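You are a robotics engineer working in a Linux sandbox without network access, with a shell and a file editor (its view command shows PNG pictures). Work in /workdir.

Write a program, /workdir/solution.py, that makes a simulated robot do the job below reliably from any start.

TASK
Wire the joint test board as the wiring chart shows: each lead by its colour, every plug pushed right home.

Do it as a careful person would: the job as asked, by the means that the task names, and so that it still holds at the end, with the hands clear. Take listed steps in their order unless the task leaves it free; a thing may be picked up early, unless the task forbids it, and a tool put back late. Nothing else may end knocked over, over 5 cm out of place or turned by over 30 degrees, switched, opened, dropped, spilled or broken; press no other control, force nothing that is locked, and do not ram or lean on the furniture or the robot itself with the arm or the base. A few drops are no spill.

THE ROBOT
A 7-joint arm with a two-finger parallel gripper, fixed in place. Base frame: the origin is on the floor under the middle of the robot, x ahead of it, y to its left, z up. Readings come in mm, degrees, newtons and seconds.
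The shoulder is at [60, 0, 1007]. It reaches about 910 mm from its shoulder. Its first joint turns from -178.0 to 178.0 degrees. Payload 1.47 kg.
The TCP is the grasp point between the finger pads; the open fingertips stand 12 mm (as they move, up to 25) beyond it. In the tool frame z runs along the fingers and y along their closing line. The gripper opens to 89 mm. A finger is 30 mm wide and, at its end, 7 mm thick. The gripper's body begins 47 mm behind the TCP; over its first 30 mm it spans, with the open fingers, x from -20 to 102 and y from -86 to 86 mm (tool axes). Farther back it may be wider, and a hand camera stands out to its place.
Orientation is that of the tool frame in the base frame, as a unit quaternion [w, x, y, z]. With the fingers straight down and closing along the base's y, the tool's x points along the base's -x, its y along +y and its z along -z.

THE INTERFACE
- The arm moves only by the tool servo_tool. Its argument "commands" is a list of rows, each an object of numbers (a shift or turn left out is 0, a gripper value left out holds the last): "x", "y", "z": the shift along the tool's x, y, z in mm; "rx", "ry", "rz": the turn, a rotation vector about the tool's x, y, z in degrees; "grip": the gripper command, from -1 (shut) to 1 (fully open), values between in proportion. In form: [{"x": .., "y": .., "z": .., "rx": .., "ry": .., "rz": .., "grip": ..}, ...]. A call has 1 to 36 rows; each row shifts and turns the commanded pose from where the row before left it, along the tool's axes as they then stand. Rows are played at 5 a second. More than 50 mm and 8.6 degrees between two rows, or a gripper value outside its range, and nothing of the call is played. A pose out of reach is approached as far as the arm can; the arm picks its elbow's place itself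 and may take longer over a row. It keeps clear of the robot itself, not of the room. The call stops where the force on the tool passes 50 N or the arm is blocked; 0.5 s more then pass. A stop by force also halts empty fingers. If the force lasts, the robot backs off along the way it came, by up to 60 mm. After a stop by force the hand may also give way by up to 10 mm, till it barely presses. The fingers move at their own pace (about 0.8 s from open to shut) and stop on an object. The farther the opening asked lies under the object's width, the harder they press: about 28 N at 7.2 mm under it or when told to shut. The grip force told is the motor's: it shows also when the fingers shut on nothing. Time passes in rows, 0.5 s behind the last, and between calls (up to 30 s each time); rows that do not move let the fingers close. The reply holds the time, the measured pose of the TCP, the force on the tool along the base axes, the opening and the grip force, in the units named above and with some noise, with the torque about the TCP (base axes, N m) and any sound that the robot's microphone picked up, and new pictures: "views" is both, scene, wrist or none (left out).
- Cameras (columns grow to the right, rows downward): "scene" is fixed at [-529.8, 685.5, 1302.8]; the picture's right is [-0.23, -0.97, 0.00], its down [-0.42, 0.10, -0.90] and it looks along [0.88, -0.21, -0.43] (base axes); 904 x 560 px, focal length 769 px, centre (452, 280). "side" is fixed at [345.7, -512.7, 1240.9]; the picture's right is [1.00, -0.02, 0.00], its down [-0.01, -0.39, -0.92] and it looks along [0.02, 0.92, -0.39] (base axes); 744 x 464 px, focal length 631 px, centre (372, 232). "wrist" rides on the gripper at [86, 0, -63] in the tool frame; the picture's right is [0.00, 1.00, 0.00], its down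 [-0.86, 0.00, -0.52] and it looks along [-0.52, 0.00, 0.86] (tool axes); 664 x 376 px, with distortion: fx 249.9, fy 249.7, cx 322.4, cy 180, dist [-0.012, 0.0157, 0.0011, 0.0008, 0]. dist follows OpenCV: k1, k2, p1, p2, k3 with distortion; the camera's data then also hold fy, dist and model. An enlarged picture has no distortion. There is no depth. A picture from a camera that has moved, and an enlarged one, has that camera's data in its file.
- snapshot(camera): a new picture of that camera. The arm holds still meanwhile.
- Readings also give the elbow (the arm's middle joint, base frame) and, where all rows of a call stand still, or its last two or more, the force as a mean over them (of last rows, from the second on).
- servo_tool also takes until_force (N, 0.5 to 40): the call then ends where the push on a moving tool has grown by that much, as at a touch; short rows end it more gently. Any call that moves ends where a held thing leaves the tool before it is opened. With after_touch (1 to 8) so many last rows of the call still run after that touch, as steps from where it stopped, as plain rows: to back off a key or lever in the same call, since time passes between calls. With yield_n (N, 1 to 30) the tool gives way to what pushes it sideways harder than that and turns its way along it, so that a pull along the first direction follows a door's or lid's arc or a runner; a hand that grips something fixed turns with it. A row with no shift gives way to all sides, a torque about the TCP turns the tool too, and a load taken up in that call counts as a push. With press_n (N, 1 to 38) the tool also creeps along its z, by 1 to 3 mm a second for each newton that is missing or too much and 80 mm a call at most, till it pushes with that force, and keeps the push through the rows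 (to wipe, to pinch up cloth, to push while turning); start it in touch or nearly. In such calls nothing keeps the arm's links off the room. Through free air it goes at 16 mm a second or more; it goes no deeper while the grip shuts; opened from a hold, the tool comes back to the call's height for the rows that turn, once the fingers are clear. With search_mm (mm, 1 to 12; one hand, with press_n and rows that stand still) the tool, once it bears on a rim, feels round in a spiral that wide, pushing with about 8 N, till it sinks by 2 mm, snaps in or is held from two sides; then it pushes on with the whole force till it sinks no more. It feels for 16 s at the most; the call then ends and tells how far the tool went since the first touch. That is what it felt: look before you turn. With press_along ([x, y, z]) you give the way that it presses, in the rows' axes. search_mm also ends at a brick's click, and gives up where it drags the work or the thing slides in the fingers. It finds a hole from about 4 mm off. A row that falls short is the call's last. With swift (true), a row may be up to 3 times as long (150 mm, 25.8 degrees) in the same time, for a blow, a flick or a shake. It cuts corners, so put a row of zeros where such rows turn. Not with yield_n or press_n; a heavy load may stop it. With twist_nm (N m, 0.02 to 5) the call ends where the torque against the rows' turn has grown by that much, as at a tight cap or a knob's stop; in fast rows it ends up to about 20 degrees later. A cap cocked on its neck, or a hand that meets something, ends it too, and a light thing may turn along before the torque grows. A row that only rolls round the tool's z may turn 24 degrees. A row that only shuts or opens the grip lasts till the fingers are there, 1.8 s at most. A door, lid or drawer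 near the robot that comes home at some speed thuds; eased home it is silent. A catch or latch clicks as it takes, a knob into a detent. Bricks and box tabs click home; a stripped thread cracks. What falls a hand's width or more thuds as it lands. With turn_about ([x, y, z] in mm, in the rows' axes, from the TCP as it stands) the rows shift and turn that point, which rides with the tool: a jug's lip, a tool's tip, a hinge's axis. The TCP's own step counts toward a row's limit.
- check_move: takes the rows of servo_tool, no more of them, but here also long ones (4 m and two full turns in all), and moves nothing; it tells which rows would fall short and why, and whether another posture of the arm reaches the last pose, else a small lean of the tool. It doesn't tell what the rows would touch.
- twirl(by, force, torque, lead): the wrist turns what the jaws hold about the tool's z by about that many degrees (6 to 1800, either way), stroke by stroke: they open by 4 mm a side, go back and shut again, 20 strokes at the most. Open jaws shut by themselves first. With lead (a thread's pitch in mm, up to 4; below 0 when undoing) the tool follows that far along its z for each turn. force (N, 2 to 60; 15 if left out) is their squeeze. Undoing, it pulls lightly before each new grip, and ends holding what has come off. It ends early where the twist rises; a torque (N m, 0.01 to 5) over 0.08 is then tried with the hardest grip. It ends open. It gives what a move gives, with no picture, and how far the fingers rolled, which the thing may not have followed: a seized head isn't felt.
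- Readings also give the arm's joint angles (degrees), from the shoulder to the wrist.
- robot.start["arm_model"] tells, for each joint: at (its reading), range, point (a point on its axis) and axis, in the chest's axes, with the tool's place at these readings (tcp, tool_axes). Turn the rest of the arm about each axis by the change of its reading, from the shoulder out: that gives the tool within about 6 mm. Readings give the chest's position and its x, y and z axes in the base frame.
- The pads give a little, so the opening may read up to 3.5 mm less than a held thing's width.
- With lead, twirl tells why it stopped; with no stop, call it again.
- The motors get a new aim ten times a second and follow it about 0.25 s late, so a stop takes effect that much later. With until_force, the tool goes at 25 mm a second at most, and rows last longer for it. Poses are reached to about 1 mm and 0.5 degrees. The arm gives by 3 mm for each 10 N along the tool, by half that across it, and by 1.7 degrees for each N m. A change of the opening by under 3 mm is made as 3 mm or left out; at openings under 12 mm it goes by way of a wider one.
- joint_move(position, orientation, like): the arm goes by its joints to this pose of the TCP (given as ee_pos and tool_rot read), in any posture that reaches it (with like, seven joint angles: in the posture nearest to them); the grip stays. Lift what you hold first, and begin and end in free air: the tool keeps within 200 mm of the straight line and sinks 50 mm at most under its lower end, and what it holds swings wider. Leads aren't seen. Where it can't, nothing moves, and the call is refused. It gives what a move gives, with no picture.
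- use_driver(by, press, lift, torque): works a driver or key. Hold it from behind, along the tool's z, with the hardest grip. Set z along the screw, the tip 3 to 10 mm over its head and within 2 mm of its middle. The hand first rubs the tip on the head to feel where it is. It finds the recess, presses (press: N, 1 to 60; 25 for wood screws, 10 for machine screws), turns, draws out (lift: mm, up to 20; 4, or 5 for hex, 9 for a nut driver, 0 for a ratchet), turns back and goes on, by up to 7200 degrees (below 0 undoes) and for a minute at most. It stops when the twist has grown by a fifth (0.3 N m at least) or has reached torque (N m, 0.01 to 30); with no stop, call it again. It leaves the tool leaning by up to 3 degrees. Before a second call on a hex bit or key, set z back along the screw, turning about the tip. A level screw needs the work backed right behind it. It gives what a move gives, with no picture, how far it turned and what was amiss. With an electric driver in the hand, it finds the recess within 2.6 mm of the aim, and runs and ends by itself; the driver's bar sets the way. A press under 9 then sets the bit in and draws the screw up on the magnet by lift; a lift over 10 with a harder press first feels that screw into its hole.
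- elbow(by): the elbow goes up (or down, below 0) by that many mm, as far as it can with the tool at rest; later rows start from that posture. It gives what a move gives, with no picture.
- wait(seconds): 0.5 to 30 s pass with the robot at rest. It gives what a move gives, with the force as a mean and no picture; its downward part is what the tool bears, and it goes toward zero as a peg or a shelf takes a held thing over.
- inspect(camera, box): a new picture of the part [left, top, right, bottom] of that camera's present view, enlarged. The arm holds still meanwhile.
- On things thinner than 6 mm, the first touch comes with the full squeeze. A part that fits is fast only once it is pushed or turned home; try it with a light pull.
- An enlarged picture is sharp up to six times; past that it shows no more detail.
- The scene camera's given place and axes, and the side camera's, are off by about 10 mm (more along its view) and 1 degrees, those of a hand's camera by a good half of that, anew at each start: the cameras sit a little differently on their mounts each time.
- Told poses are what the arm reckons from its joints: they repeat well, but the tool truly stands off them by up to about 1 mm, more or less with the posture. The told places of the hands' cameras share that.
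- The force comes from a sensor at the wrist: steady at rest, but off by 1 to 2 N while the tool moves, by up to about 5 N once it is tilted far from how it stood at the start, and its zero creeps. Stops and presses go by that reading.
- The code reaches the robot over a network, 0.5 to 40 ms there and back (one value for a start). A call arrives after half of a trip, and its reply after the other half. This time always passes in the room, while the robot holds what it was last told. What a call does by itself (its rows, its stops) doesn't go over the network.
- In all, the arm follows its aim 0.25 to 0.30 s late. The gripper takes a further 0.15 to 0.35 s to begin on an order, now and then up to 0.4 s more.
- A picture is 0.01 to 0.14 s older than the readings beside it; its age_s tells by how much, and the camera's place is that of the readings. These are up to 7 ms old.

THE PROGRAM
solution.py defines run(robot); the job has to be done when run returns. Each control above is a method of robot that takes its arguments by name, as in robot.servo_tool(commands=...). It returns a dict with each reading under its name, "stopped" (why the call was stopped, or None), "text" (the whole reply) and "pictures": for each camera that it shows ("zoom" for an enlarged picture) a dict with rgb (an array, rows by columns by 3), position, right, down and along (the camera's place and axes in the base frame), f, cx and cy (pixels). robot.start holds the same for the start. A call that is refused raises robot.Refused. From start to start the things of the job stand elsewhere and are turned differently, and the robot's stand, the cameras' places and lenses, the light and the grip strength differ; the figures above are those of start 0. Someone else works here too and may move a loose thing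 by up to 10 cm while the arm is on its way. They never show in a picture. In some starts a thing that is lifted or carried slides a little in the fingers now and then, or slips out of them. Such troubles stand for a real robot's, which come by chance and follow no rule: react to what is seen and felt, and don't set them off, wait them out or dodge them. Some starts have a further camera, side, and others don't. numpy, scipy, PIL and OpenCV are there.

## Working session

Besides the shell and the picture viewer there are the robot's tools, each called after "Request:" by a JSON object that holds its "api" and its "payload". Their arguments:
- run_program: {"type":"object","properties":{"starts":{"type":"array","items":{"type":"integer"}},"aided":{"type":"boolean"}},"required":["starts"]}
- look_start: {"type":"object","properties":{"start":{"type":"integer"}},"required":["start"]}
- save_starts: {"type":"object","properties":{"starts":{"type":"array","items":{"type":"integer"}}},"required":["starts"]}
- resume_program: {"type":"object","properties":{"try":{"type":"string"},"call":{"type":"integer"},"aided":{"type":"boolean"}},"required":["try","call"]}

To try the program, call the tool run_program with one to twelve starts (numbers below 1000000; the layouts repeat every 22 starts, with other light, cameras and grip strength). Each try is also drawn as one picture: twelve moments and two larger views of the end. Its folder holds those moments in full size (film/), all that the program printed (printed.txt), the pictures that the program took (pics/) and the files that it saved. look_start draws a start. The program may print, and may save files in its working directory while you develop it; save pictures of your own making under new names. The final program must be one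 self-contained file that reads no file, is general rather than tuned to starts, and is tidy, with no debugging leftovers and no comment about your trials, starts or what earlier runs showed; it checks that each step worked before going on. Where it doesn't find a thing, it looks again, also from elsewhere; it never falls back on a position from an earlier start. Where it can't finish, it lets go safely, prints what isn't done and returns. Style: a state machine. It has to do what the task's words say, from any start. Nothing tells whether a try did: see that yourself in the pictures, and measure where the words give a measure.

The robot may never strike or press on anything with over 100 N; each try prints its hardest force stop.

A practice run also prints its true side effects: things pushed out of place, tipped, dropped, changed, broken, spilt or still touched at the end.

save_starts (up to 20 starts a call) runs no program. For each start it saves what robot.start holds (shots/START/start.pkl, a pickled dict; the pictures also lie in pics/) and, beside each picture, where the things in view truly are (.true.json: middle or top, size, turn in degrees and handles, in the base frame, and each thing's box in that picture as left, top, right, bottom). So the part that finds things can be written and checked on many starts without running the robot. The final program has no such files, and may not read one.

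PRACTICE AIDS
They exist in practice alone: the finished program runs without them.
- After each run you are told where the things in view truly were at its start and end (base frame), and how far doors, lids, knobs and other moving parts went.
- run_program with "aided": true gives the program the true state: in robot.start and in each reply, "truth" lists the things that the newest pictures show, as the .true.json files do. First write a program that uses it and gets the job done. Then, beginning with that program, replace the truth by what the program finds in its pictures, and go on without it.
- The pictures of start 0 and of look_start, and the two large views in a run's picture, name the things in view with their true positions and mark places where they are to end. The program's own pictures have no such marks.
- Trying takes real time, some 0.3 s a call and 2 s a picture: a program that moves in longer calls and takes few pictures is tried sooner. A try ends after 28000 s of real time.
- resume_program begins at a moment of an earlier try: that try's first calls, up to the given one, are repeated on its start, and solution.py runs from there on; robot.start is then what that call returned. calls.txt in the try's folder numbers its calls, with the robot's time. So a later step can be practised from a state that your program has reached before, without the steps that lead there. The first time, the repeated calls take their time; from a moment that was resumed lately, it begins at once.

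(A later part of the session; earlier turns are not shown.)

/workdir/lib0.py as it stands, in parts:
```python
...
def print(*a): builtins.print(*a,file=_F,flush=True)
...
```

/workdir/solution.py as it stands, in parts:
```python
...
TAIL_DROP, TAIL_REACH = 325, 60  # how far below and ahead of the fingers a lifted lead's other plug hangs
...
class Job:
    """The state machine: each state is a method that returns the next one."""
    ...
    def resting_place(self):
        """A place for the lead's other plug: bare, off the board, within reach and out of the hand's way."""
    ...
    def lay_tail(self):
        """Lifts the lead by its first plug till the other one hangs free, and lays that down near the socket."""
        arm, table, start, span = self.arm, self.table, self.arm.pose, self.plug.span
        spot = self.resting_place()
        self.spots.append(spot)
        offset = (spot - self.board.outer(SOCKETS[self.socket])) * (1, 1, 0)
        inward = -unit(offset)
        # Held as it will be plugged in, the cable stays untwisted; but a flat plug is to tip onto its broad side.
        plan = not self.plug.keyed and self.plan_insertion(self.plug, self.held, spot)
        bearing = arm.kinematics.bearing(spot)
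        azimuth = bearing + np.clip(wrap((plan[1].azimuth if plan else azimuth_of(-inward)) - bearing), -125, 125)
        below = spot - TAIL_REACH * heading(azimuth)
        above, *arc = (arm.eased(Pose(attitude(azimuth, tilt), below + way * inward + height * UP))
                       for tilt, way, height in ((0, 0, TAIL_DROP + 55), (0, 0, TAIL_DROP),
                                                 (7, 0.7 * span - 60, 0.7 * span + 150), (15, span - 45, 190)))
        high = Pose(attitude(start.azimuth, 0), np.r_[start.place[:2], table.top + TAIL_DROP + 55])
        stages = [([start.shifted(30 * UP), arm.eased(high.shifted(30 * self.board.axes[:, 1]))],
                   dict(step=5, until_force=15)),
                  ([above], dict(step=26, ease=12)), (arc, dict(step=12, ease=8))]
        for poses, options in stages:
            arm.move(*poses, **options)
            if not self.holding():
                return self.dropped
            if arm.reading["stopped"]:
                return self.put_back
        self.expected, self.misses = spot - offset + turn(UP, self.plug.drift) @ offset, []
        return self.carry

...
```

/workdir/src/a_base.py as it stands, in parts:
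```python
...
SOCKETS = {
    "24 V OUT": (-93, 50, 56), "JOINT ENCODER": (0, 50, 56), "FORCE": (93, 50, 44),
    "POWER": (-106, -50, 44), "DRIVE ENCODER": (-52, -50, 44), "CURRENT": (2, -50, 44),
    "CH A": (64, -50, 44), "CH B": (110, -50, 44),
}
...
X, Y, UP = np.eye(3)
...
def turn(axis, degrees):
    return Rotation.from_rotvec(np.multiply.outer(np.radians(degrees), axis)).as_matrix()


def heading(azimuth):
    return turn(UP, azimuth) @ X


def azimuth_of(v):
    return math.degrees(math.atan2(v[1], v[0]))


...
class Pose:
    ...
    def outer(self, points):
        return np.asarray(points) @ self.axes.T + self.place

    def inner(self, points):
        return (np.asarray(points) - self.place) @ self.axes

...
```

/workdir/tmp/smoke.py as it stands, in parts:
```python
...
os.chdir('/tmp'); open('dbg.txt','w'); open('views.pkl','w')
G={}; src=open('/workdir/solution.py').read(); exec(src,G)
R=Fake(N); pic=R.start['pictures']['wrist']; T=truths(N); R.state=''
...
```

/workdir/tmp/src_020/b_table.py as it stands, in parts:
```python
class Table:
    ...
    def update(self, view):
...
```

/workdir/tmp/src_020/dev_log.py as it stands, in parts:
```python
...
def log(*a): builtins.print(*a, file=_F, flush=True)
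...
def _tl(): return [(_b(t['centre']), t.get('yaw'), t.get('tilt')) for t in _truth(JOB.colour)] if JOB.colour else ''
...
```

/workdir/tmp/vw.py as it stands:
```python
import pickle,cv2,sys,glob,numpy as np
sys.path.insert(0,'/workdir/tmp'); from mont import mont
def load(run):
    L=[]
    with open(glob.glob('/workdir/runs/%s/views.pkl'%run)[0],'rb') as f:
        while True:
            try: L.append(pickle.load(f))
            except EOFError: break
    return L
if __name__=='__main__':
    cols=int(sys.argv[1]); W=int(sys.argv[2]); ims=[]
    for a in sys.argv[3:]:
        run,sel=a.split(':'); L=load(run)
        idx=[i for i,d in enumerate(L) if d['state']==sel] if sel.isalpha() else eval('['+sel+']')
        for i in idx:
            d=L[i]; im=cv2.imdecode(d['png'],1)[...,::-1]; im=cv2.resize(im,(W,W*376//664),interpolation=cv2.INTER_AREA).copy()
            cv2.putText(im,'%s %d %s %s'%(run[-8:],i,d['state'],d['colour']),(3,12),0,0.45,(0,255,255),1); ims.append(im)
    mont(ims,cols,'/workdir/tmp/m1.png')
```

View /workdir/tmp/m1.png

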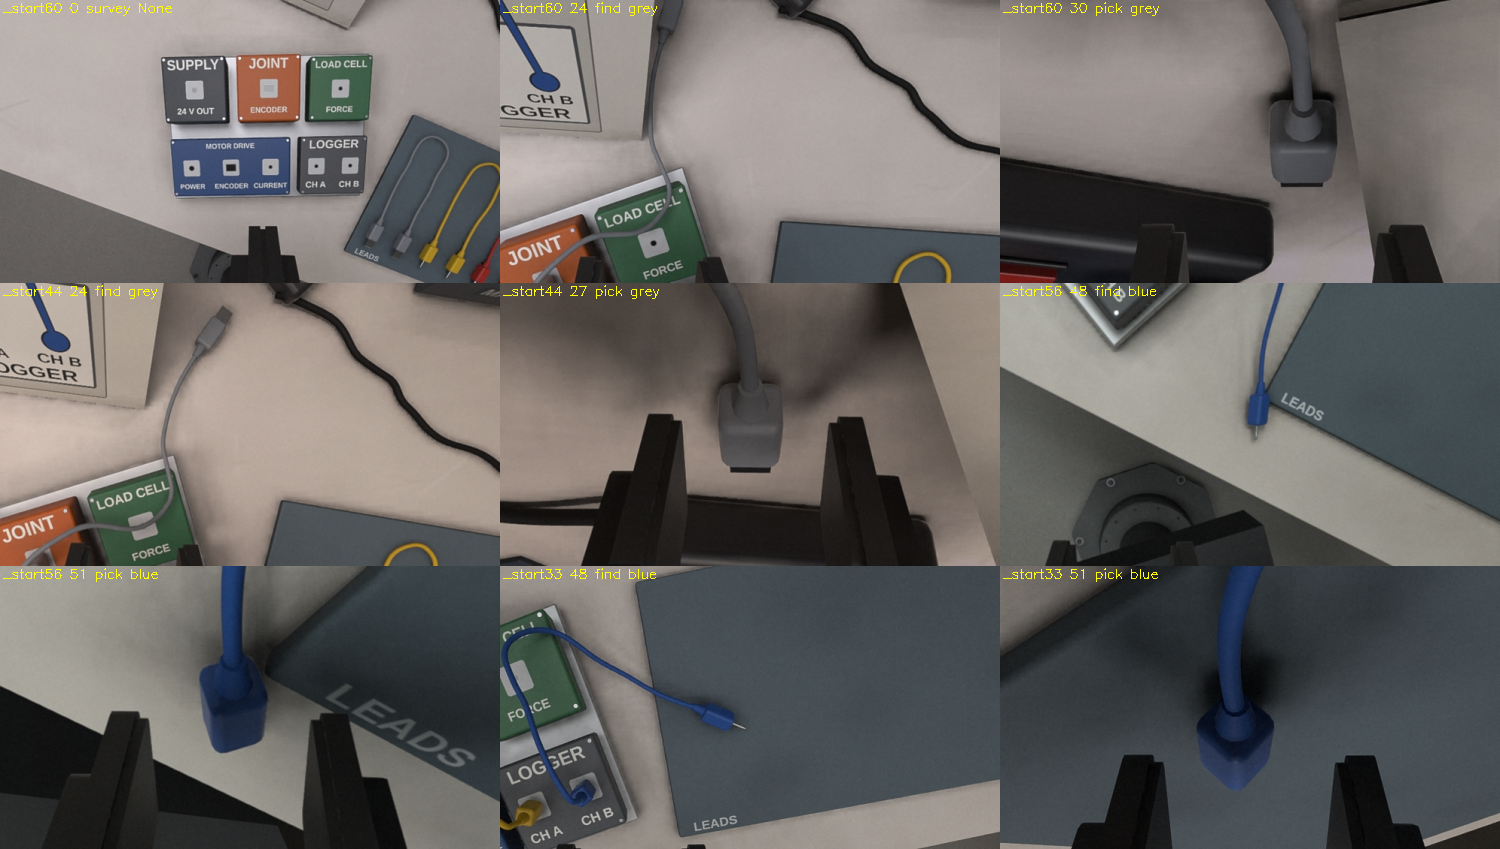

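```bash
cd /workdir/tmp && cat > t38.py <<'EOF'
import sys,pickle,numpy as np,glob,os,json
from vw import load
G={}; exec(open('/workdir/src/a_base.py').read(),G); globals().update(G)
np.set_printoptions(precision=0,suppress=True,linewidth=200)
boards={}
for d in sorted(glob.glob('/workdir/runs/0[12]*')):
    run=os.path.basename(d); n=int(run.split('start')[1])%22
    if run[:3]>='015' and run[:3]!='018': boards[n]=load(run)[-1]['board']
pickle.dump(boards,open('boards.pkl','wb'))
names=set()
for n in range(22):
    T={}
    for f in glob.glob(f'/workdir/shots/{n}/pics/*.true.json'):
        j=json.load(open(f)); j=j if isinstance(j,list) else j.get('things',j)
        for t in j: T[t['name']]=t
    for r in glob.glob('/workdir/runs/0[12]*'):
        if int(r.split('start')[1])%22==n and r.split('/')[-1][:3]>='019':
            for f in glob.glob(r+'/pics/*.true.json')[:6]:
                for t in json.load(open(f)): T.setdefault(t['name'],t)
    if n==0: print([(k,{a:b for a,b in t.items() if a not in('name','box','handles')}) for k,t in T.items() if 'chart' in k or 'switch' in k or 'lamp' in k])
    names|=set(T)
    if n not in boards: continue
    b=Pose(*boards[n]); out=[]
    for k in ('wiring chart','test lamp switch','violet test lamp'):
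        if k in T:
            t=T[k]; p=Pose(turn(UP,t.get('yaw',0)),t['centre'])
            if k=='wiring chart' and 'size' in t:
                s=np.array(t['size'])/2; C=b.inner(p.outer([[s[0],-s[1],0],[s[0],s[1],0],[-s[0],-s[1],0]]))[:,:2]; out+=list(C)
            else: out.append(b.inner(t['centre'])[:2])
    print(n,'yaw %.0f'%azimuth_of(b.axes[:,0]),*out)
print(names)
EOF
python3 t38.py
```

```text
[]
0 yaw -19
1 yaw -40
2 yaw -42
3 yaw -44
4 yaw -62
5 yaw -35
7 yaw -59
8 yaw -30
10 yaw -39
11 yaw -37
12 yaw -68
14 yaw -43
15 yaw -35
16 yaw -22
17 yaw -48
18 yaw -33
19 yaw -39
20 yaw -60
21 yaw -55
{'violet test lamp plug', 'joint test board', 'yellow plug', 'yellow lead', 'red plug', 'blue lead', 'violet test lamp cord', 'tracker power switch', 'red lead', 'blue plug', 'kitting board', 'grey plug', 'grey lead'}
```

```bash
cd /workdir && cat > src/dev_exp.py <<'EOF'

# ---- DEV experiment: lays of one lead
VARS = [(-18, 220, None), (0, 205, 90), (-28, 225, None), (8, 200, 90), (-8, 220, 45), (-15, 215, 90), (-8, 200, None), (-8, 240, 90)]
VI = [0]
WIRING = {"JOINT ENCODER": "grey", "DRIVE ENCODER": "grey"}
def _rp(self):
    b, sp, phi = VARS[VI[0]]; self.plug = self.plug._replace(span=sp); self.phi = phi
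    return self.board.outer(np.multiply(SOCKETS[self.socket], (1, 1, 0))) + sp * heading(self.table.yaw + b)
Job.resting_place = _rp
_pick = Job.pick
def pick(self):
    if not self.anchor: return _pick(self)
    return self.unplug
Job.pick = pick
_unplug = Job.unplug
def unplug(self):
    log('RESULT', VARS[VI[0]], _tl()); VI[0] += 1
    return _unplug(self) if VI[0] < len(VARS) else None
Job.unplug = unplug
EOF
./mk.sh dev_log.py dev_exp.py; python3 - <<'EOF'
s=open('/workdir/solution.py').read()
def r(a,b):
    global s; assert s.count(a)==1,a; s=s.replace(a,b)
r('''        arm, table, start, span = self.arm, self.table, self.arm.pose, self.plug.span
        spot = self.resting_place()
''','''        keep = self.plug; spot = self.resting_place(); span = self.plug.span; self.plug = keep
        arm, table, start = self.arm, self.table, self.arm.pose
''')
r('''        below = spot - TAIL_REACH''','''        if self.phi is not None: azimuth = table.yaw + self.phi
        below = spot - TAIL_REACH''')
open('/workdir/solution.py','w').write(s)
EOF
cd tmp; SEED=1 N=0 python3 smoke.py; grep -c RESULT /tmp/dbg.txt
python3 - <<'EOF'
import numpy as np,cv2
from vw import load
G={}; exec(open('/workdir/src/a_base.py').read(),G); globals().update(G)
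for run,pts in (('021_start60',[(143,138),(152,0),(0,128),(290,10)]),('021_start44',[(144,125),(163,0),(0,118),(285,10)])):
    d=load(run)[24]; im=cv2.imdecode(d['png'],1); k=im.shape[1]/500; cam=Pose(*d['told'])@Pose(*d['err']); b=Pose(*d['board']); tf=Pose(turn(UP,-45),b.place)
    for p in pts:
        ray=cam.axes@np.r_[np.array(p)*k-d['centre'],d['f']]; P=cam.place+ray*(b.place[2]-cam.place[2])/ray[2]; print(run,p,b.inner(P)[:2].round(),tf.inner(P)[:2].round())
EOF
```

```text
t 728.5000000000126 survey:None@26 unplug:grey@115 unplug:grey@178 dropped:grey@190 unplug:grey@274 unplug:grey@363 dropped:grey@375 unplug:grey@490 unplug:grey@583 unplug:grey@677 unplug:grey@729
8
021_start60 (143, 138) [115. 136.] [ 53. 170.]
021_start60 (152, 0) [160. 243.] [ 53. 286.]
021_start60 (0, 128) [ -7. 188.] [-79. 171.]
021_start60 (290, 10) [270. 196.] [172. 285.]
021_start44 (144, 125) [125. 149.] [ 48. 189.]
021_start44 (163, 0) [173. 248.] [ 49. 299.]
021_start44 (0, 118) [ -4. 196.] [-88. 175.]
021_start44 (285, 10) [275. 208.] [158. 307.]
```

```bash
cd /workdir && ls && cat mk.sh && wc -l src/*.py && cat src/a_base.py
```

```text
e1.py
e2.py
e3.py
e4.py
e5.py
e6.py
e7.py
lib0.py
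mk.sh
pics
runs
shots
solution.py
src
start0
tmp
#!/bin/bash
# build solution.py from the sources plus optional dev hooks
cd /workdir/src; cat a_base.py b_table.py c_plugs.py d_job.py "$@" > ../solution.py
  509 src/a_base.py
   65 src/b_table.py
  218 src/c_plugs.py
  529 src/d_job.py
   19 src/dev_exp.py
   90 src/dev_log.py
   33 src/dev_resume.py
   33 src/dev_truth.py
 1496 total
"""Wires the joint test board as its chart shows.

The board is measured with the wrist camera. Each lead is then wired plug by plug: find the
plug, pick it up, see how it sits in the fingers and press it into its socket until it snaps.
Lengths are in mm, angles in degrees, forces in N.
"""
import itertools
import math
from collections import Counter, namedtuple

import cv2
import numpy as np
from scipy import ndimage, optimize
from scipy.spatial.transform import Rotation

# The chart: the lead that each socket takes. In this order the hand stays off the plugs that are
# in, and from its first socket each lead's other plug comes to rest clear of the board.
WIRING = {
    "POWER": "red", "24 V OUT": "red", "JOINT ENCODER": "grey", "DRIVE ENCODER": "grey",
    "CH A": "yellow", "CURRENT": "yellow", "CH B": "blue", "FORCE": "blue",
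}

# The board's frame: x to the right, y to the back, z up from the table.
SOCKETS = {
    "24 V OUT": (-93, 50, 56), "JOINT ENCODER": (0, 50, 56), "FORCE": (93, 50, 44),
    "POWER": (-106, -50, 44), "DRIVE ENCODER": (-52, -50, 44), "CURRENT": (2, -50, 44),
    "CH A": (64, -50, 44), "CH B": (110, -50, 44),
}
Block = namedtuple("Block", "x0 x1 y0 y1 top colour")
BLOCKS = (
    Block(-140, 140, -100, 100, 10, "metal"),
    Block(-133, -53, 12, 88, 56, "grey"), Block(-40, 40, 12, 88, 56, "orange"),
    Block(53, 133, 12, 88, 44, "green"), Block(-133, 29, -88, -12, 44, "blue"),
    Block(41, 133, -88, -12, 44, "grey"),
)
BARE_SPOT = (-79, -50, 44)  # a flat place on top, between two sockets
PLATE = 21.4  # side of the pale square round each socket
MAT_HEIGHT = 8
SHOULDER_OVER_TABLE = 257  # roughly, till the board has been measured
TABLE_COLOUR = np.array([160, 155, 150])  # pictures are balanced to give the table this colour

# A plug's frame: the origin in its front face, x toward the cable, y across its width.
# first: the end to take a lead by, left (-1) or right (1), so that its other plug curls away from the board.
# span: how far from its plugged-in twin that plug comes to rest; drift: how far round its cable pushes it.
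Plug = namedtuple("Plug", "colour width height pin pin_width pin_height keyed first span drift")
PLUGS = {plug.colour: plug for plug in (
    Plug("red", 14, 14, 10, 5, 5, False, -1, 160, 0), Plug("grey", 16, 14, 14, 12, 7.6, True, 1, 220, 20),
    Plug("yellow", 14, 14, 15, 3, 3, False, -1, 160, 0), Plug("blue", 14, 14, 15, 3, 3, False, -1, 160, 0))}
BODY_LENGTH, RELIEF_END = 26, 36
MIDDLE = np.array([BODY_LENGTH / 2, 0, 0])

FINGER_TIP, FINGER_HALF_WIDTH = 25, 15
OPENING = 32  # the fingers' opening round a plug
MOST_STRAIN = 30  # postures that strain the arm more are not used
MAST = np.array([-165, 165])  # where the mast on the robot's stand is, from the shoulder

X, Y, UP = np.eye(3)


# ---------------------------------------------------------------------------------- geometry

def unit(v):
    return v / np.maximum(np.linalg.norm(v, axis=-1, keepdims=True), 1e-9)


def ramp(values, zero, one):
    return np.clip((values - zero) / (one - zero), 0, 1)


def turn(axis, degrees):
    return Rotation.from_rotvec(np.multiply.outer(np.radians(degrees), axis)).as_matrix()


def heading(azimuth):
    return turn(UP, azimuth) @ X


def azimuth_of(v):
    return math.degrees(math.atan2(v[1], v[0]))


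def wrap(degrees):
    return (degrees + 180) % 360 - 180


def attitude(azimuth, tilt):
    """Axes with z down and x toward the azimuth, then x raised by the tilt."""
    return turn(UP, azimuth) @ turn(X, 180) @ turn(Y, tilt)


class Pose:
    def __init__(self, axes, place):
        self.axes, self.place = np.asarray(axes, float), np.asarray(place, float)

    def __matmul__(self, other):
        return Pose(self.axes @ other.axes, self.outer(other.place))

    def inverse(self):
        return Pose(self.axes.T, -self.place @ self.axes)

    def outer(self, points):
        return np.asarray(points) @ self.axes.T + self.place

    def inner(self, points):
        return (np.asarray(points) - self.place) @ self.axes

    def shifted(self, shift):
        return Pose(self.axes, self.place + shift)

    def backed(self, distance):
        return self.shifted(-distance * self.axes[:, 2])

    def turned(self, axis, degrees, pivot=np.zeros(3)):
        """Turned about one of its own axes, through a point of its own."""
        rotation = turn(axis, degrees)
        return self @ Pose(rotation, pivot - rotation @ pivot)

    def angle_to(self, other):
        return math.degrees(Rotation.from_matrix(self.axes.T @ other.axes).magnitude())

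    @property
    def azimuth(self):
        return azimuth_of(self.axes[:, 1]) + 90


def small_pose(values):
    return Pose(Rotation.from_rotvec(values[3:], degrees=True).as_matrix(), values[:3])


def grid(xs, ys, zs):
    return np.stack(np.meshgrid(xs, ys, zs, indexing="ij"), -1).astype(float)


def corners(box):
    return grid(box[0:2], box[2:4], box[4:6]).reshape(-1, 3)


def filling(box, spacing):
    sides = [np.linspace(a, b, math.ceil((b - a) / spacing) + 1) for a, b in zip(box[::2], box[1::2])]
    return grid(*sides).reshape(-1, 3)


# ----------------------------------------------------------------------------------- the arm

def finger_boxes(opening):
    """The fingers and their links as boxes (x0, x1, y0, y1, z0, z1) in the tool's frame."""
    pad, half = opening / 2, FINGER_HALF_WIDTH
    right = [(-half, half, pad, pad + 7, 5, FINGER_TIP), (-half, half, pad, pad + 15, -22, 5),
             (-half, half, pad, pad + 28, -38, -20), (-half, half, pad, pad + 42, -50, -36)]
    return right + [(x0, x1, -y1, -y0, z0, z1) for x0, x1, y0, y1, z0, z1 in right]


# The open hand as points: the fingers, then the gap between their links and, with a margin, the
# body, its box, the camera and the wrist.
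HAND = np.concatenate([filling(box, 5) for box in finger_boxes(OPENING)] + [filling(box, 12) for box in (
    (-12, 12, -12, 12, -44, -20), (-23, 23, -58, 58, -65, -44), (-28, 28, -52, 52, -90, -65), (-35, 35, -50, 50, -120, -90),
    (-43, 43, -45, 45, -250, -120),
    (-57, -32, -21, 21, -119, -75), (66, 94, -16, 16, -97, -57), (80, 106, -16, 16, -97, -72),
    (30, 80, -10, 10, -120, -85))])


class Kinematics:
    """The arm's joints, to find postures clear of their limits, the table, the mast and a straight wrist."""

    def __init__(self, start):
        model = start["arm_model"]
        chest = Pose(np.transpose(start["chest axes"]), start["chest position"])
        self.zero = np.array(model["at"])
        self.low, self.high = np.transpose(model["range"])
        self.points = chest.outer(model["point"])
        self.axes = unit(np.array(model["axis"]) @ chest.axes.T)
        self.tool = chest @ Pose(np.transpose(model["tool_axes"]), model["tcp"])
        self.shoulder = self.points[1]

    def bearing(self, place):
        return azimuth_of(place - self.shoulder)

    def forward(self, joints):
        """For each row of joint angles: the tool's axes and place, and each joint's point and axis."""
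        vectors = (self.axes * np.radians(joints - self.zero)[..., None]).reshape(-1, 3)
        turns = Rotation.from_rotvec(vectors).as_matrix().reshape(-1, 7, 3, 3)
        link, origin, points, axes = np.eye(3)[None], np.zeros((len(joints), 3)), [], []
        for point, axis, rotation in zip(self.points, self.axes, turns.swapaxes(0, 1)):
            points.append(origin + link @ point)
            link = link @ rotation
            axes.append(link @ axis)
            origin = points[-1] - link @ point
        return link @ self.tool.axes, origin + link @ self.tool.place, np.stack(points, 1), np.stack(axes, 1)

    def pose(self, joints):
        axes, place = self.forward(joints[None])[:2]
        return Pose(axes[0], place[0])

    def solve(self, pose, joints, stiffness=1):
        """Leads rows of joint angles to the pose, the third joint staying. Gives them and their strain.

        With little stiffness only the tool's place is met, and its axes go as they may.
        """
        for _ in range(24):
            tool_axes, place, points, axes = self.forward(joints)
            miss = np.c_[(pose.place - place) / 300,
                         stiffness * Rotation.from_matrix(pose.axes @ tool_axes.swapaxes(1, 2)).as_rotvec()]
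            columns = np.concatenate([np.cross(axes, place[:, None] - points) / 300, stiffness * axes], 2)
            columns[:, 2] = 0
            step = np.degrees(columns @ np.linalg.solve(
                columns.swapaxes(1, 2) @ columns + 1e-3 * np.eye(6), miss[..., None]))[..., 0]
            joints = joints + step / np.maximum(np.abs(step).max(1, keepdims=True) / 25, 1)
            joints = np.clip(joints, self.low + 2, self.high - 2)
        elbow, wrist = points[:, 3] - self.shoulder, points[:, 5] - self.shoulder
        stretch = np.linalg.norm(wrist, axis=1)
        gap = np.linalg.norm(np.linspace(elbow, wrist, 7)[..., :2] - MAST, axis=-1).min(0)
        margin = np.minimum(joints - self.low, self.high - joints)
        strain = ((np.maximum(22 - margin, 0) ** 2).sum(1) / 12 + 0.4 * np.maximum(30 - np.abs(joints[:, 5]), 0)
                  + 8 * (joints[:, 5] < 0) + np.abs(joints[:, 2]) / 12 + np.maximum(-140 - wrist[:, 2], 0) / 3
                  + np.maximum(np.abs(stretch - 433) - 175, 0) / 3 + np.maximum(140 - gap, 0) ** 2 / 70)
        possible = ((np.abs(miss).max(1) < 4e-3) & (stretch > 228) & (stretch < 638) & (wrist[:, 2] > -185)
                    & (gap > 95))
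        return joints, np.where(possible, strain, np.inf)

    def posture(self, pose, near=None):
        """The joint angles that hold the pose most easily, and their strain: infinite if none do."""
        bearing = self.bearing(pose.backed(240).place)
        spin = -wrap(pose.azimuth - bearing)
        seeds = [[bearing - 0.8 * swivel, 10, swivel, 120, roll, 60, np.clip(spin - roll, -170, 170)]
                 for swivel in range(-75, 76, 25) for roll in (0, -110, 110)]
        joints, strain = self.solve(pose, np.array(seeds))
        best = np.argmin(strain if near is None else strain + np.abs(joints - near).max(1) / 25)
        return joints[best], strain[best]


class Arm:
    def __init__(self, robot):
        self.robot = robot
        self.reading = robot.start
        self.kinematics = Kinematics(robot.start)
        self.wide = View(robot.start["pictures"]["wrist"])
        self.mount = self.pose.inverse() @ self.wide.pose
        self.mount_error = small_pose(np.zeros(6))
        self.gain = None

    @property
    def pose(self):
        w, x, y, z = self.reading["tool_rot"]
        return Pose(Rotation.from_quat([x, y, z, w]).as_matrix(), self.reading["ee_pos"])

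    @property
    def width(self):
        return self.reading["width"]

    @property
    def joints(self):
        return np.array(self.reading["joint angles"])

    def heard(self, sound):
        return any(line.startswith("heard") and sound in line for line in self.reading["text"].splitlines())

    def strain(self, *poses):
        return max(self.kinematics.posture(pose)[1] for pose in poses)

    def suits(self, pose):
        """Whether the arm holds that pose easily in the posture that it has now."""
        return self.kinematics.solve(pose, self.joints[None])[1][0] < MOST_STRAIN + 10

    def eased(self, pose):
        """That pose, with the fingers leant outward or inward, and shifted so, as far as the arm needs it."""
        bearing, leans = self.kinematics.bearing(pose.place), range(-24, 49, 12)
        for shift in (0, -40, 40, -80, -120, -160):
            options = [Pose(turn(heading(bearing - 90), lean) @ pose.axes, pose.place + shift * heading(bearing))
                       for lean in leans]
            costs = [self.strain(option) + abs(lean) / 3 for option, lean in zip(options, leans)]
            if min(costs) < MOST_STRAIN:
                return options[np.argmin(costs)]
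        return pose

    def is_at(self, pose):
        return np.linalg.norm(pose.place - self.pose.place) < 4 and pose.angle_to(self.pose) < 3

    def rows(self, start, end, step, ease):
        """Rows along a straight line that never turn the wrist through its limit."""
        bearing = self.kinematics.bearing(start.place)
        sweep = wrap(self.kinematics.bearing(end.place) - bearing)
        spin = wrap(end.azimuth - start.azimuth)
        if abs(spin) > 40:
            spin = sweep + wrap(end.azimuth - bearing - sweep) - wrap(start.azimuth - bearing)
        rest = Rotation.from_matrix(start.axes.T @ turn(UP, -spin) @ end.axes).as_rotvec()
        count = math.ceil(max(np.linalg.norm(end.place - start.place) / step,
                              (abs(spin) + math.degrees(np.linalg.norm(rest))) / 8.4, 1))
        rows, last = [], start
        speeds = np.convolve(np.ones(count), np.hanning(ease + 2)[1:-1])
        for share in speeds.cumsum() / speeds.sum():
            axes = turn(UP, share * spin) @ start.axes @ Rotation.from_rotvec(share * rest).as_matrix()
            pose = Pose(axes, start.place + share * (end.place - start.place))
            change = last.inverse() @ pose
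            values = np.r_[change.place, Rotation.from_matrix(change.axes).as_rotvec(degrees=True)]
            rows.append(dict(zip(("x", "y", "z", "rx", "ry", "rz"), values.tolist())))
            last = pose
        return rows

    def move(self, *poses, step=30, ease=1, opening=None, **options):
        """Goes straight through the poses, gathering speed over ease rows. Tells whether it came to the last."""
        path = (self.pose,) + poses
        rows = [row for start, end in zip(path, poses) for row in self.rows(start, end, step, ease)]
        if opening is not None:
            rows[0]["grip"] = opening / 44.5 - 1
        for first in range(0, len(rows), 36):
            self.reading = self.robot.servo_tool(commands=rows[first:first + 36], **options)
            if self.reading["stopped"]:
                break
        return self.is_at(poses[-1])

    def legs(self, goal, floor, then):
        """Stations (pose, joints) of a way to the goal that keeps the hand above the floor."""
        kinematics, first = self.kinematics, self.joints
        last = kinematics.posture(then or goal, first)[0]
        last, strain = kinematics.solve(goal, last[None])
        last, strain = (last[0], strain[0]) if strain[0] < np.inf else kinematics.posture(goal, first)
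        if strain == np.inf:
            return []
        stations = []
        for share in np.linspace(0, 1, math.ceil(np.abs(last - first).max() / 55) + 1):
            joints = first + share * (last - first)
            axes = kinematics.pose(joints).axes
            place = self.pose.place + share * (goal.place - self.pose.place)
            lift = max(floor - place[2] - (HAND @ axes[2]).min(), 0)
            if share == 1 and lift < 20:
                stations.append((goal, last))
            elif share > 0 or lift > 20:
                station = Pose(axes, place + lift * UP)
                if kinematics.solve(station, joints[None], 0.03)[1][0] == np.inf:
                    station = self.eased(station)
                joints = kinematics.solve(station, joints[None], 0.03)[0][0]
                stations.append((kinematics.pose(joints), joints))
        return stations

    def travel(self, goal, floor, then=None):
        """Goes by the joints, into a posture that also suits the pose after the goal. Tells whether it came there."""
        for pose, joints in self.legs(goal, floor, then):
            x, y, z, w = Rotation.from_matrix(pose.axes).as_quat().tolist()
            try:
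                self.reading = self.robot.joint_move(
                    position=pose.place.tolist(), orientation=[w, x, y, z], like=joints.tolist())
            except self.robot.Refused:  # the next leg must at least begin as high
                self.move(self.pose.shifted(max(pose.place[2] - self.pose.place[2], 0) * UP))
            if self.reading["stopped"]:
                return False
        self.wait(0.5)
        near = goal.angle_to(self.pose) < 52 and np.linalg.norm((goal.place - self.pose.place)[:2]) < 90
        return self.is_at(goal) or near and self.move(goal, step=25)

    def grip(self, opening):
        for _ in range(3):  # a stop by force halts the fingers
            self.reading = self.robot.servo_tool(commands=[{"grip": opening / 44.5 - 1}])
            if not self.reading["stopped"]:
                break

    def wait(self, seconds):
        self.reading = self.robot.wait(seconds=seconds)

    def press_down(self, force, tilt=0, **options):
        """Presses straight down, tilting the hand meanwhile. Tells whether something was heard to snap."""
        rows = [{}] * 2 + [{"ry": tilt / 8}] * (8 if tilt else 0) + [{}] * 2
        self.reading = self.robot.servo_tool(
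            commands=rows, press_n=force, press_along=(-UP @ self.pose.axes).tolist(), **options)
        return self.heard("snap")

    def look(self, target, span=None):
        """A wrist picture, span mm wide round the target, or else the whole view."""
        height, width = self.wide.rgb.shape[:2]
        box = [0, 0, width, height]
        if span:
            local = (self.pose @ self.mount).inner(target)
            half = min(self.wide.focal * span / 2 / local[2] / width, 0.5) * np.array([width, height])
            middle = self.wide.centre + self.wide.focal * local[:2] / local[2]
            middle = np.clip(middle, half, [width, height] - half)
            box = [int(v) for v in np.r_[middle - half, middle + half]]
        picture = self.robot.inspect(camera="wrist", box=box)["pictures"]["zoom"]
        view = View(picture, self.mount_error, self.gain)
        view.clear[view.cover([self.pose.outer(corners(box)) for box in finger_boxes(self.width)])] = 0
        return view


# ---------------------------------------------------------------------------------- pictures

class View:
    """A picture and the pinhole camera that took it."""

    def __init__(self, picture, mount_error=None, gain=None):
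        self.rgb = picture["rgb"].astype(np.float32)
        if gain is None:
            paleness = self.rgb.min(2)
            low, high = np.percentile(paleness, [80, 97])
            gain = TABLE_COLOUR / np.median(self.rgb[(paleness >= low) & (paleness <= high)], 0)
        self.gain = gain
        self.rgb *= gain
        self.told = Pose(np.transpose([picture[k] for k in ("right", "down", "along")]), picture["position"])
        self.pose = self.told if mount_error is None else self.told @ mount_error
        self.focal = picture["f"]
        self.centre = np.array([picture["cx"], picture["cy"]])
        self.clear = np.ones(self.rgb.shape[:2], np.float32)

    def project(self, points):
        local = self.pose.inner(points)
        return self.centre - 0.5 + self.focal * local[..., :2] / np.maximum(local[..., 2:], 1)

    def on_level(self, pixel, height):
        """The point at that height that shows at the pixel."""
        ray = self.pose.axes @ np.r_[pixel + 0.5 - self.centre, self.focal]
        return self.pose.place + ray * (height - self.pose.place[2]) / ray[2]

    def scale(self, point):
        """Pixels for each mm at that point."""
        return self.focal / max(self.pose.inner(point)[2], 50)

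    def sample(self, image, points, border=cv2.BORDER_CONSTANT):
        """The image's values where the points show; outside it 0, or as the border says."""
        pixels = np.clip(self.project(points), -9, 9999).astype(np.float32)
        values = cv2.remap(image, pixels.reshape(len(pixels), -1, 2), None, cv2.INTER_LINEAR, borderMode=border)
        return values.reshape(pixels.shape[:-1] + image.shape[2:])

    def cover(self, solids):
        """The pixels that these convex solids cover."""
        mask = np.zeros(self.clear.shape, np.uint8)
        for points in solids:
            if self.pose.inner(points)[:, 2].min() > 5:
                cv2.fillConvexPoly(mask, cv2.convexHull(self.project(points).astype(np.int32)), 1)
        return mask > 0


# --------------------------------------------------------------------------------- the board

# The range of each module's hue, and its least saturation.
MODULE_COLOURS = {"orange": (10, 34, 0.48), "green": (100, 170, 0.16), "blue": (208, 240, 0.31)}


def block_corners(board, block, bottom=None):
    """The corners of a block's top, or of all of it down to that height."""
    return board.outer(corners(block[:4] + (block.top if bottom is None else bottom, block.top)))


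def spot_board(view, shoulder):
    """The board's rough pose from its three coloured modules, or None."""
    hsv = cv2.cvtColor(cv2.GaussianBlur(view.rgb, (0, 0), 1) / 255, cv2.COLOR_RGB2HSV)
    cell, top = 4, shoulder[2] - SHOULDER_OVER_TABLE + 49
    steps = np.arange(-1000, 1000, cell)
    plane = grid(steps, steps, [top])[:, :, 0]
    blobs, model = [], []
    for block in BLOCKS:
        if block.colour not in MODULE_COLOURS:
            continue
        low, high, vivid = MODULE_COLOURS[block.colour]
        mask = (hsv[..., 0] > low) & (hsv[..., 0] < high) & (hsv[..., 1] > vivid) & (hsv[..., 2] > 0.13)
        mask = (view.sample(mask.astype(np.float32), plane) > 0.5).astype(np.uint8)
        mask = cv2.morphologyEx(mask, cv2.MORPH_CLOSE, np.ones((5, 5)))
        mask = cv2.morphologyEx(mask, cv2.MORPH_OPEN, np.ones((5, 5)))
        _, _, stats, middles = cv2.connectedComponentsWithStats(mask)
        share = stats[1:, 4] * cell ** 2 / ((block.x1 - block.x0) * (block.y1 - block.y0))
        blobs.append([complex(*(steps[0] + cell * m[::-1])) for m in middles[1:][(share > 0.12) & (share < 3)]])
        model.append(complex(block.x0 + block.x1, block.y0 + block.y1) / 2)
    model, best, pose = np.array(model), 45, None
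    for seen in map(np.array, itertools.product(*blobs)):
        spin = np.vdot(model - model.mean(), seen - seen.mean())
        spin /= abs(spin)
        origin = seen.mean() - spin * model.mean()
        misfit = np.abs(origin + spin * model - seen).max()
        if misfit < best:
            best, pose = misfit, Pose(turn(UP, np.angle(spin, deg=True)), [origin.real, origin.imag, top - 49])
    return pose


def find_plates(view, board, names, reach):
    """Where the socket plates show, within reach mm of where they should: {name: pixel}."""
    cell, rim = 0.25, 14
    steps = np.arange(-rim - reach, rim + reach + cell / 2, cell)
    patch = grid(steps, steps, [0])[:, :, 0]
    half, gap, inner = round(PLATE / 2 / cell), round(1.3 / cell), slice(round(rim / cell), -round(rim / cell))
    paleness = np.log(view.rgb.min(2) + 5)
    found = {}
    for name in names:
        points = board.outer(patch + SOCKETS[name])
        image, clear = view.sample(paleness, points), view.sample(view.clear, points)
        sides = []
        for axis, sign in itertools.product((0, 1), (-1, 1)):
            contrast = np.roll(image, sign * gap, axis) - np.roll(image, -sign * gap, axis)
            edge = ndimage.uniform_filter1d(clear * np.tanh(contrast / 0.4), 2 * (half - gap) + 1, 1 - axis)
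            sides.append(np.roll(edge, -sign * half, axis)[inner, inner])
        score = np.min(sides, 0)
        if score.max() > 0.4:
            shift = cell * np.array(ndimage.center_of_mass(np.maximum(score - 0.7 * score.max(), 0))) - reach
            found[name] = view.project(board.outer(np.r_[shift, 0] + SOCKETS[name]))
    return found


def fit_board(board, sightings, mount_error=None, height_slack=30):
    """The board's pose, the camera's mounting error (unless known) and the misfit in mm, from (view, plates) pairs."""
    def unpack(values):
        return board @ Pose(turn(UP, values[3]), values[:3]), mount_error or small_pose(values[4:])

    def misses(values):
        pose, error = unpack(values)
        result = []
        for view, plates in sightings:
            view.pose = view.told @ error
            for name, pixel in plates.items():
                socket = pose.outer(SOCKETS[name])
                result.extend((view.project(socket) - pixel) / view.scale(socket))
        return np.r_[result, values[2] / height_slack, values[4:7] / 15, values[7:] / 2]

    fit = optimize.least_squares(misses, np.zeros(10), loss="soft_l1", f_scale=0.5)
    return unpack(fit.x) + (np.median(np.abs(misses(fit.x)[:-7])),)
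```

```bash
cd /workdir && cat src/b_table.py
```

```text
class Table:
    """A map round the board: how high things stand, where the mat lies and where the top is bare."""

    CELL = 2
    XS, YS = np.arange(-500, 800, CELL), np.arange(-550, 450, CELL)

    def __init__(self, board):
        self.board = board
        self.top, self.yaw = board.place[2], azimuth_of(board.axes[:, 0])
        self.cells = grid(self.XS, self.YS, [0])[:, :, 0]
        self.mat, self.bare = np.zeros((2,) + self.cells.shape[:2], bool)
        self.blocks = np.zeros(self.mat.shape)
        for block in BLOCKS:
            self.blocks[self.index([block.x0 - 2, block.y0 - 2])[0]:self.index([block.x1 + 4, block.y1])[0],
                        self.index([block.x0, block.y0 - 2])[1]:self.index([block.x1, block.y1 + 4])[1]] = block.top
        self.ground = self.heights = self.blocks

    def index(self, local):
        cells = np.rint((np.asarray(local)[..., :2] - [self.XS[0], self.YS[0]]) / self.CELL).astype(int)
        return np.clip(cells[..., 0], 0, len(self.XS) - 1), np.clip(cells[..., 1], 0, len(self.YS) - 1)

    def at(self, layer, points):
        return layer[self.index(self.board.inner(points))]

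    def update(self, view):
        points = self.board.outer(self.cells + MAT_HEIGHT / 2 * UP)
        seen = view.sample(cv2.erode(view.clear, np.ones((9, 9))), points) > 0.99
        colour = view.sample(cv2.GaussianBlur(view.rgb, (0, 0), 1.5), points) + 1
        light = colour.sum(2) / TABLE_COLOUR.sum()
        cool = (colour[..., 2] - colour[..., 0]) / (colour[..., 2] + colour[..., 0])
        green = colour[..., 1] / (colour[..., 2] + colour[..., 0])
        mat = (light > 0.36) & (light < 0.75) & (cool > 0.06) & (cool < 0.22) & (green > 0.5)
        bare = (light > 0.8) & (np.abs(cool + 0.03) < 0.04)
        self.bare |= seen & (mat | bare)
        mat = cv2.morphologyEx(np.where(seen, mat, self.mat).astype(np.uint8), cv2.MORPH_CLOSE, np.ones((19, 19)))
        self.mat = cv2.morphologyEx(mat, cv2.MORPH_OPEN, np.ones((25, 25))) > 0
        self.ground = np.maximum(self.blocks, self.mat * MAT_HEIGHT)

    def mat_middle(self):
        labels, count = ndimage.label(self.mat)
        if count:
            return self.board.outer(self.cells[labels == np.bincount(labels[self.mat]).argmax()].mean(0))
        return None

    def set_plugs(self, plugs):
        """Renews the heights, with these plugs and the first bit of their cables as obstacles."""
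        self.heights = self.ground.copy()
        for plug in plugs:
            points = plug.outer(np.r_[filling((0, BODY_LENGTH, -9, 9, -8, 8), 1.3), filling((0, RELIEF_END + 3, -6, 6, -6, 6), 1.3)])
            np.maximum.at(self.heights, self.index(self.board.inner(points)), points[:, 2] - self.top)

    def height_over(self, points):
        return points[..., 2] - self.top - self.at(self.heights, points)

    def clearance(self, tool):
        return self.height_over(tool.outer(HAND)).min()

    def cramp(self):
        """A layer that tells how badly a plug would lie at each place: near the board, an edge or other things."""
        from_board = ndimage.distance_transform_edt(self.blocks == 0) * self.CELL
        free = cv2.morphologyEx((self.bare | (from_board < 25)).astype(np.uint8), cv2.MORPH_CLOSE, np.ones((15, 15)))
        room = ndimage.distance_transform_edt(free) * self.CELL
        return (np.maximum(45 - room, 0) ** 2 + np.maximum(55 - from_board, 0) ** 2) / 20 + 500 * (room == 0)
```

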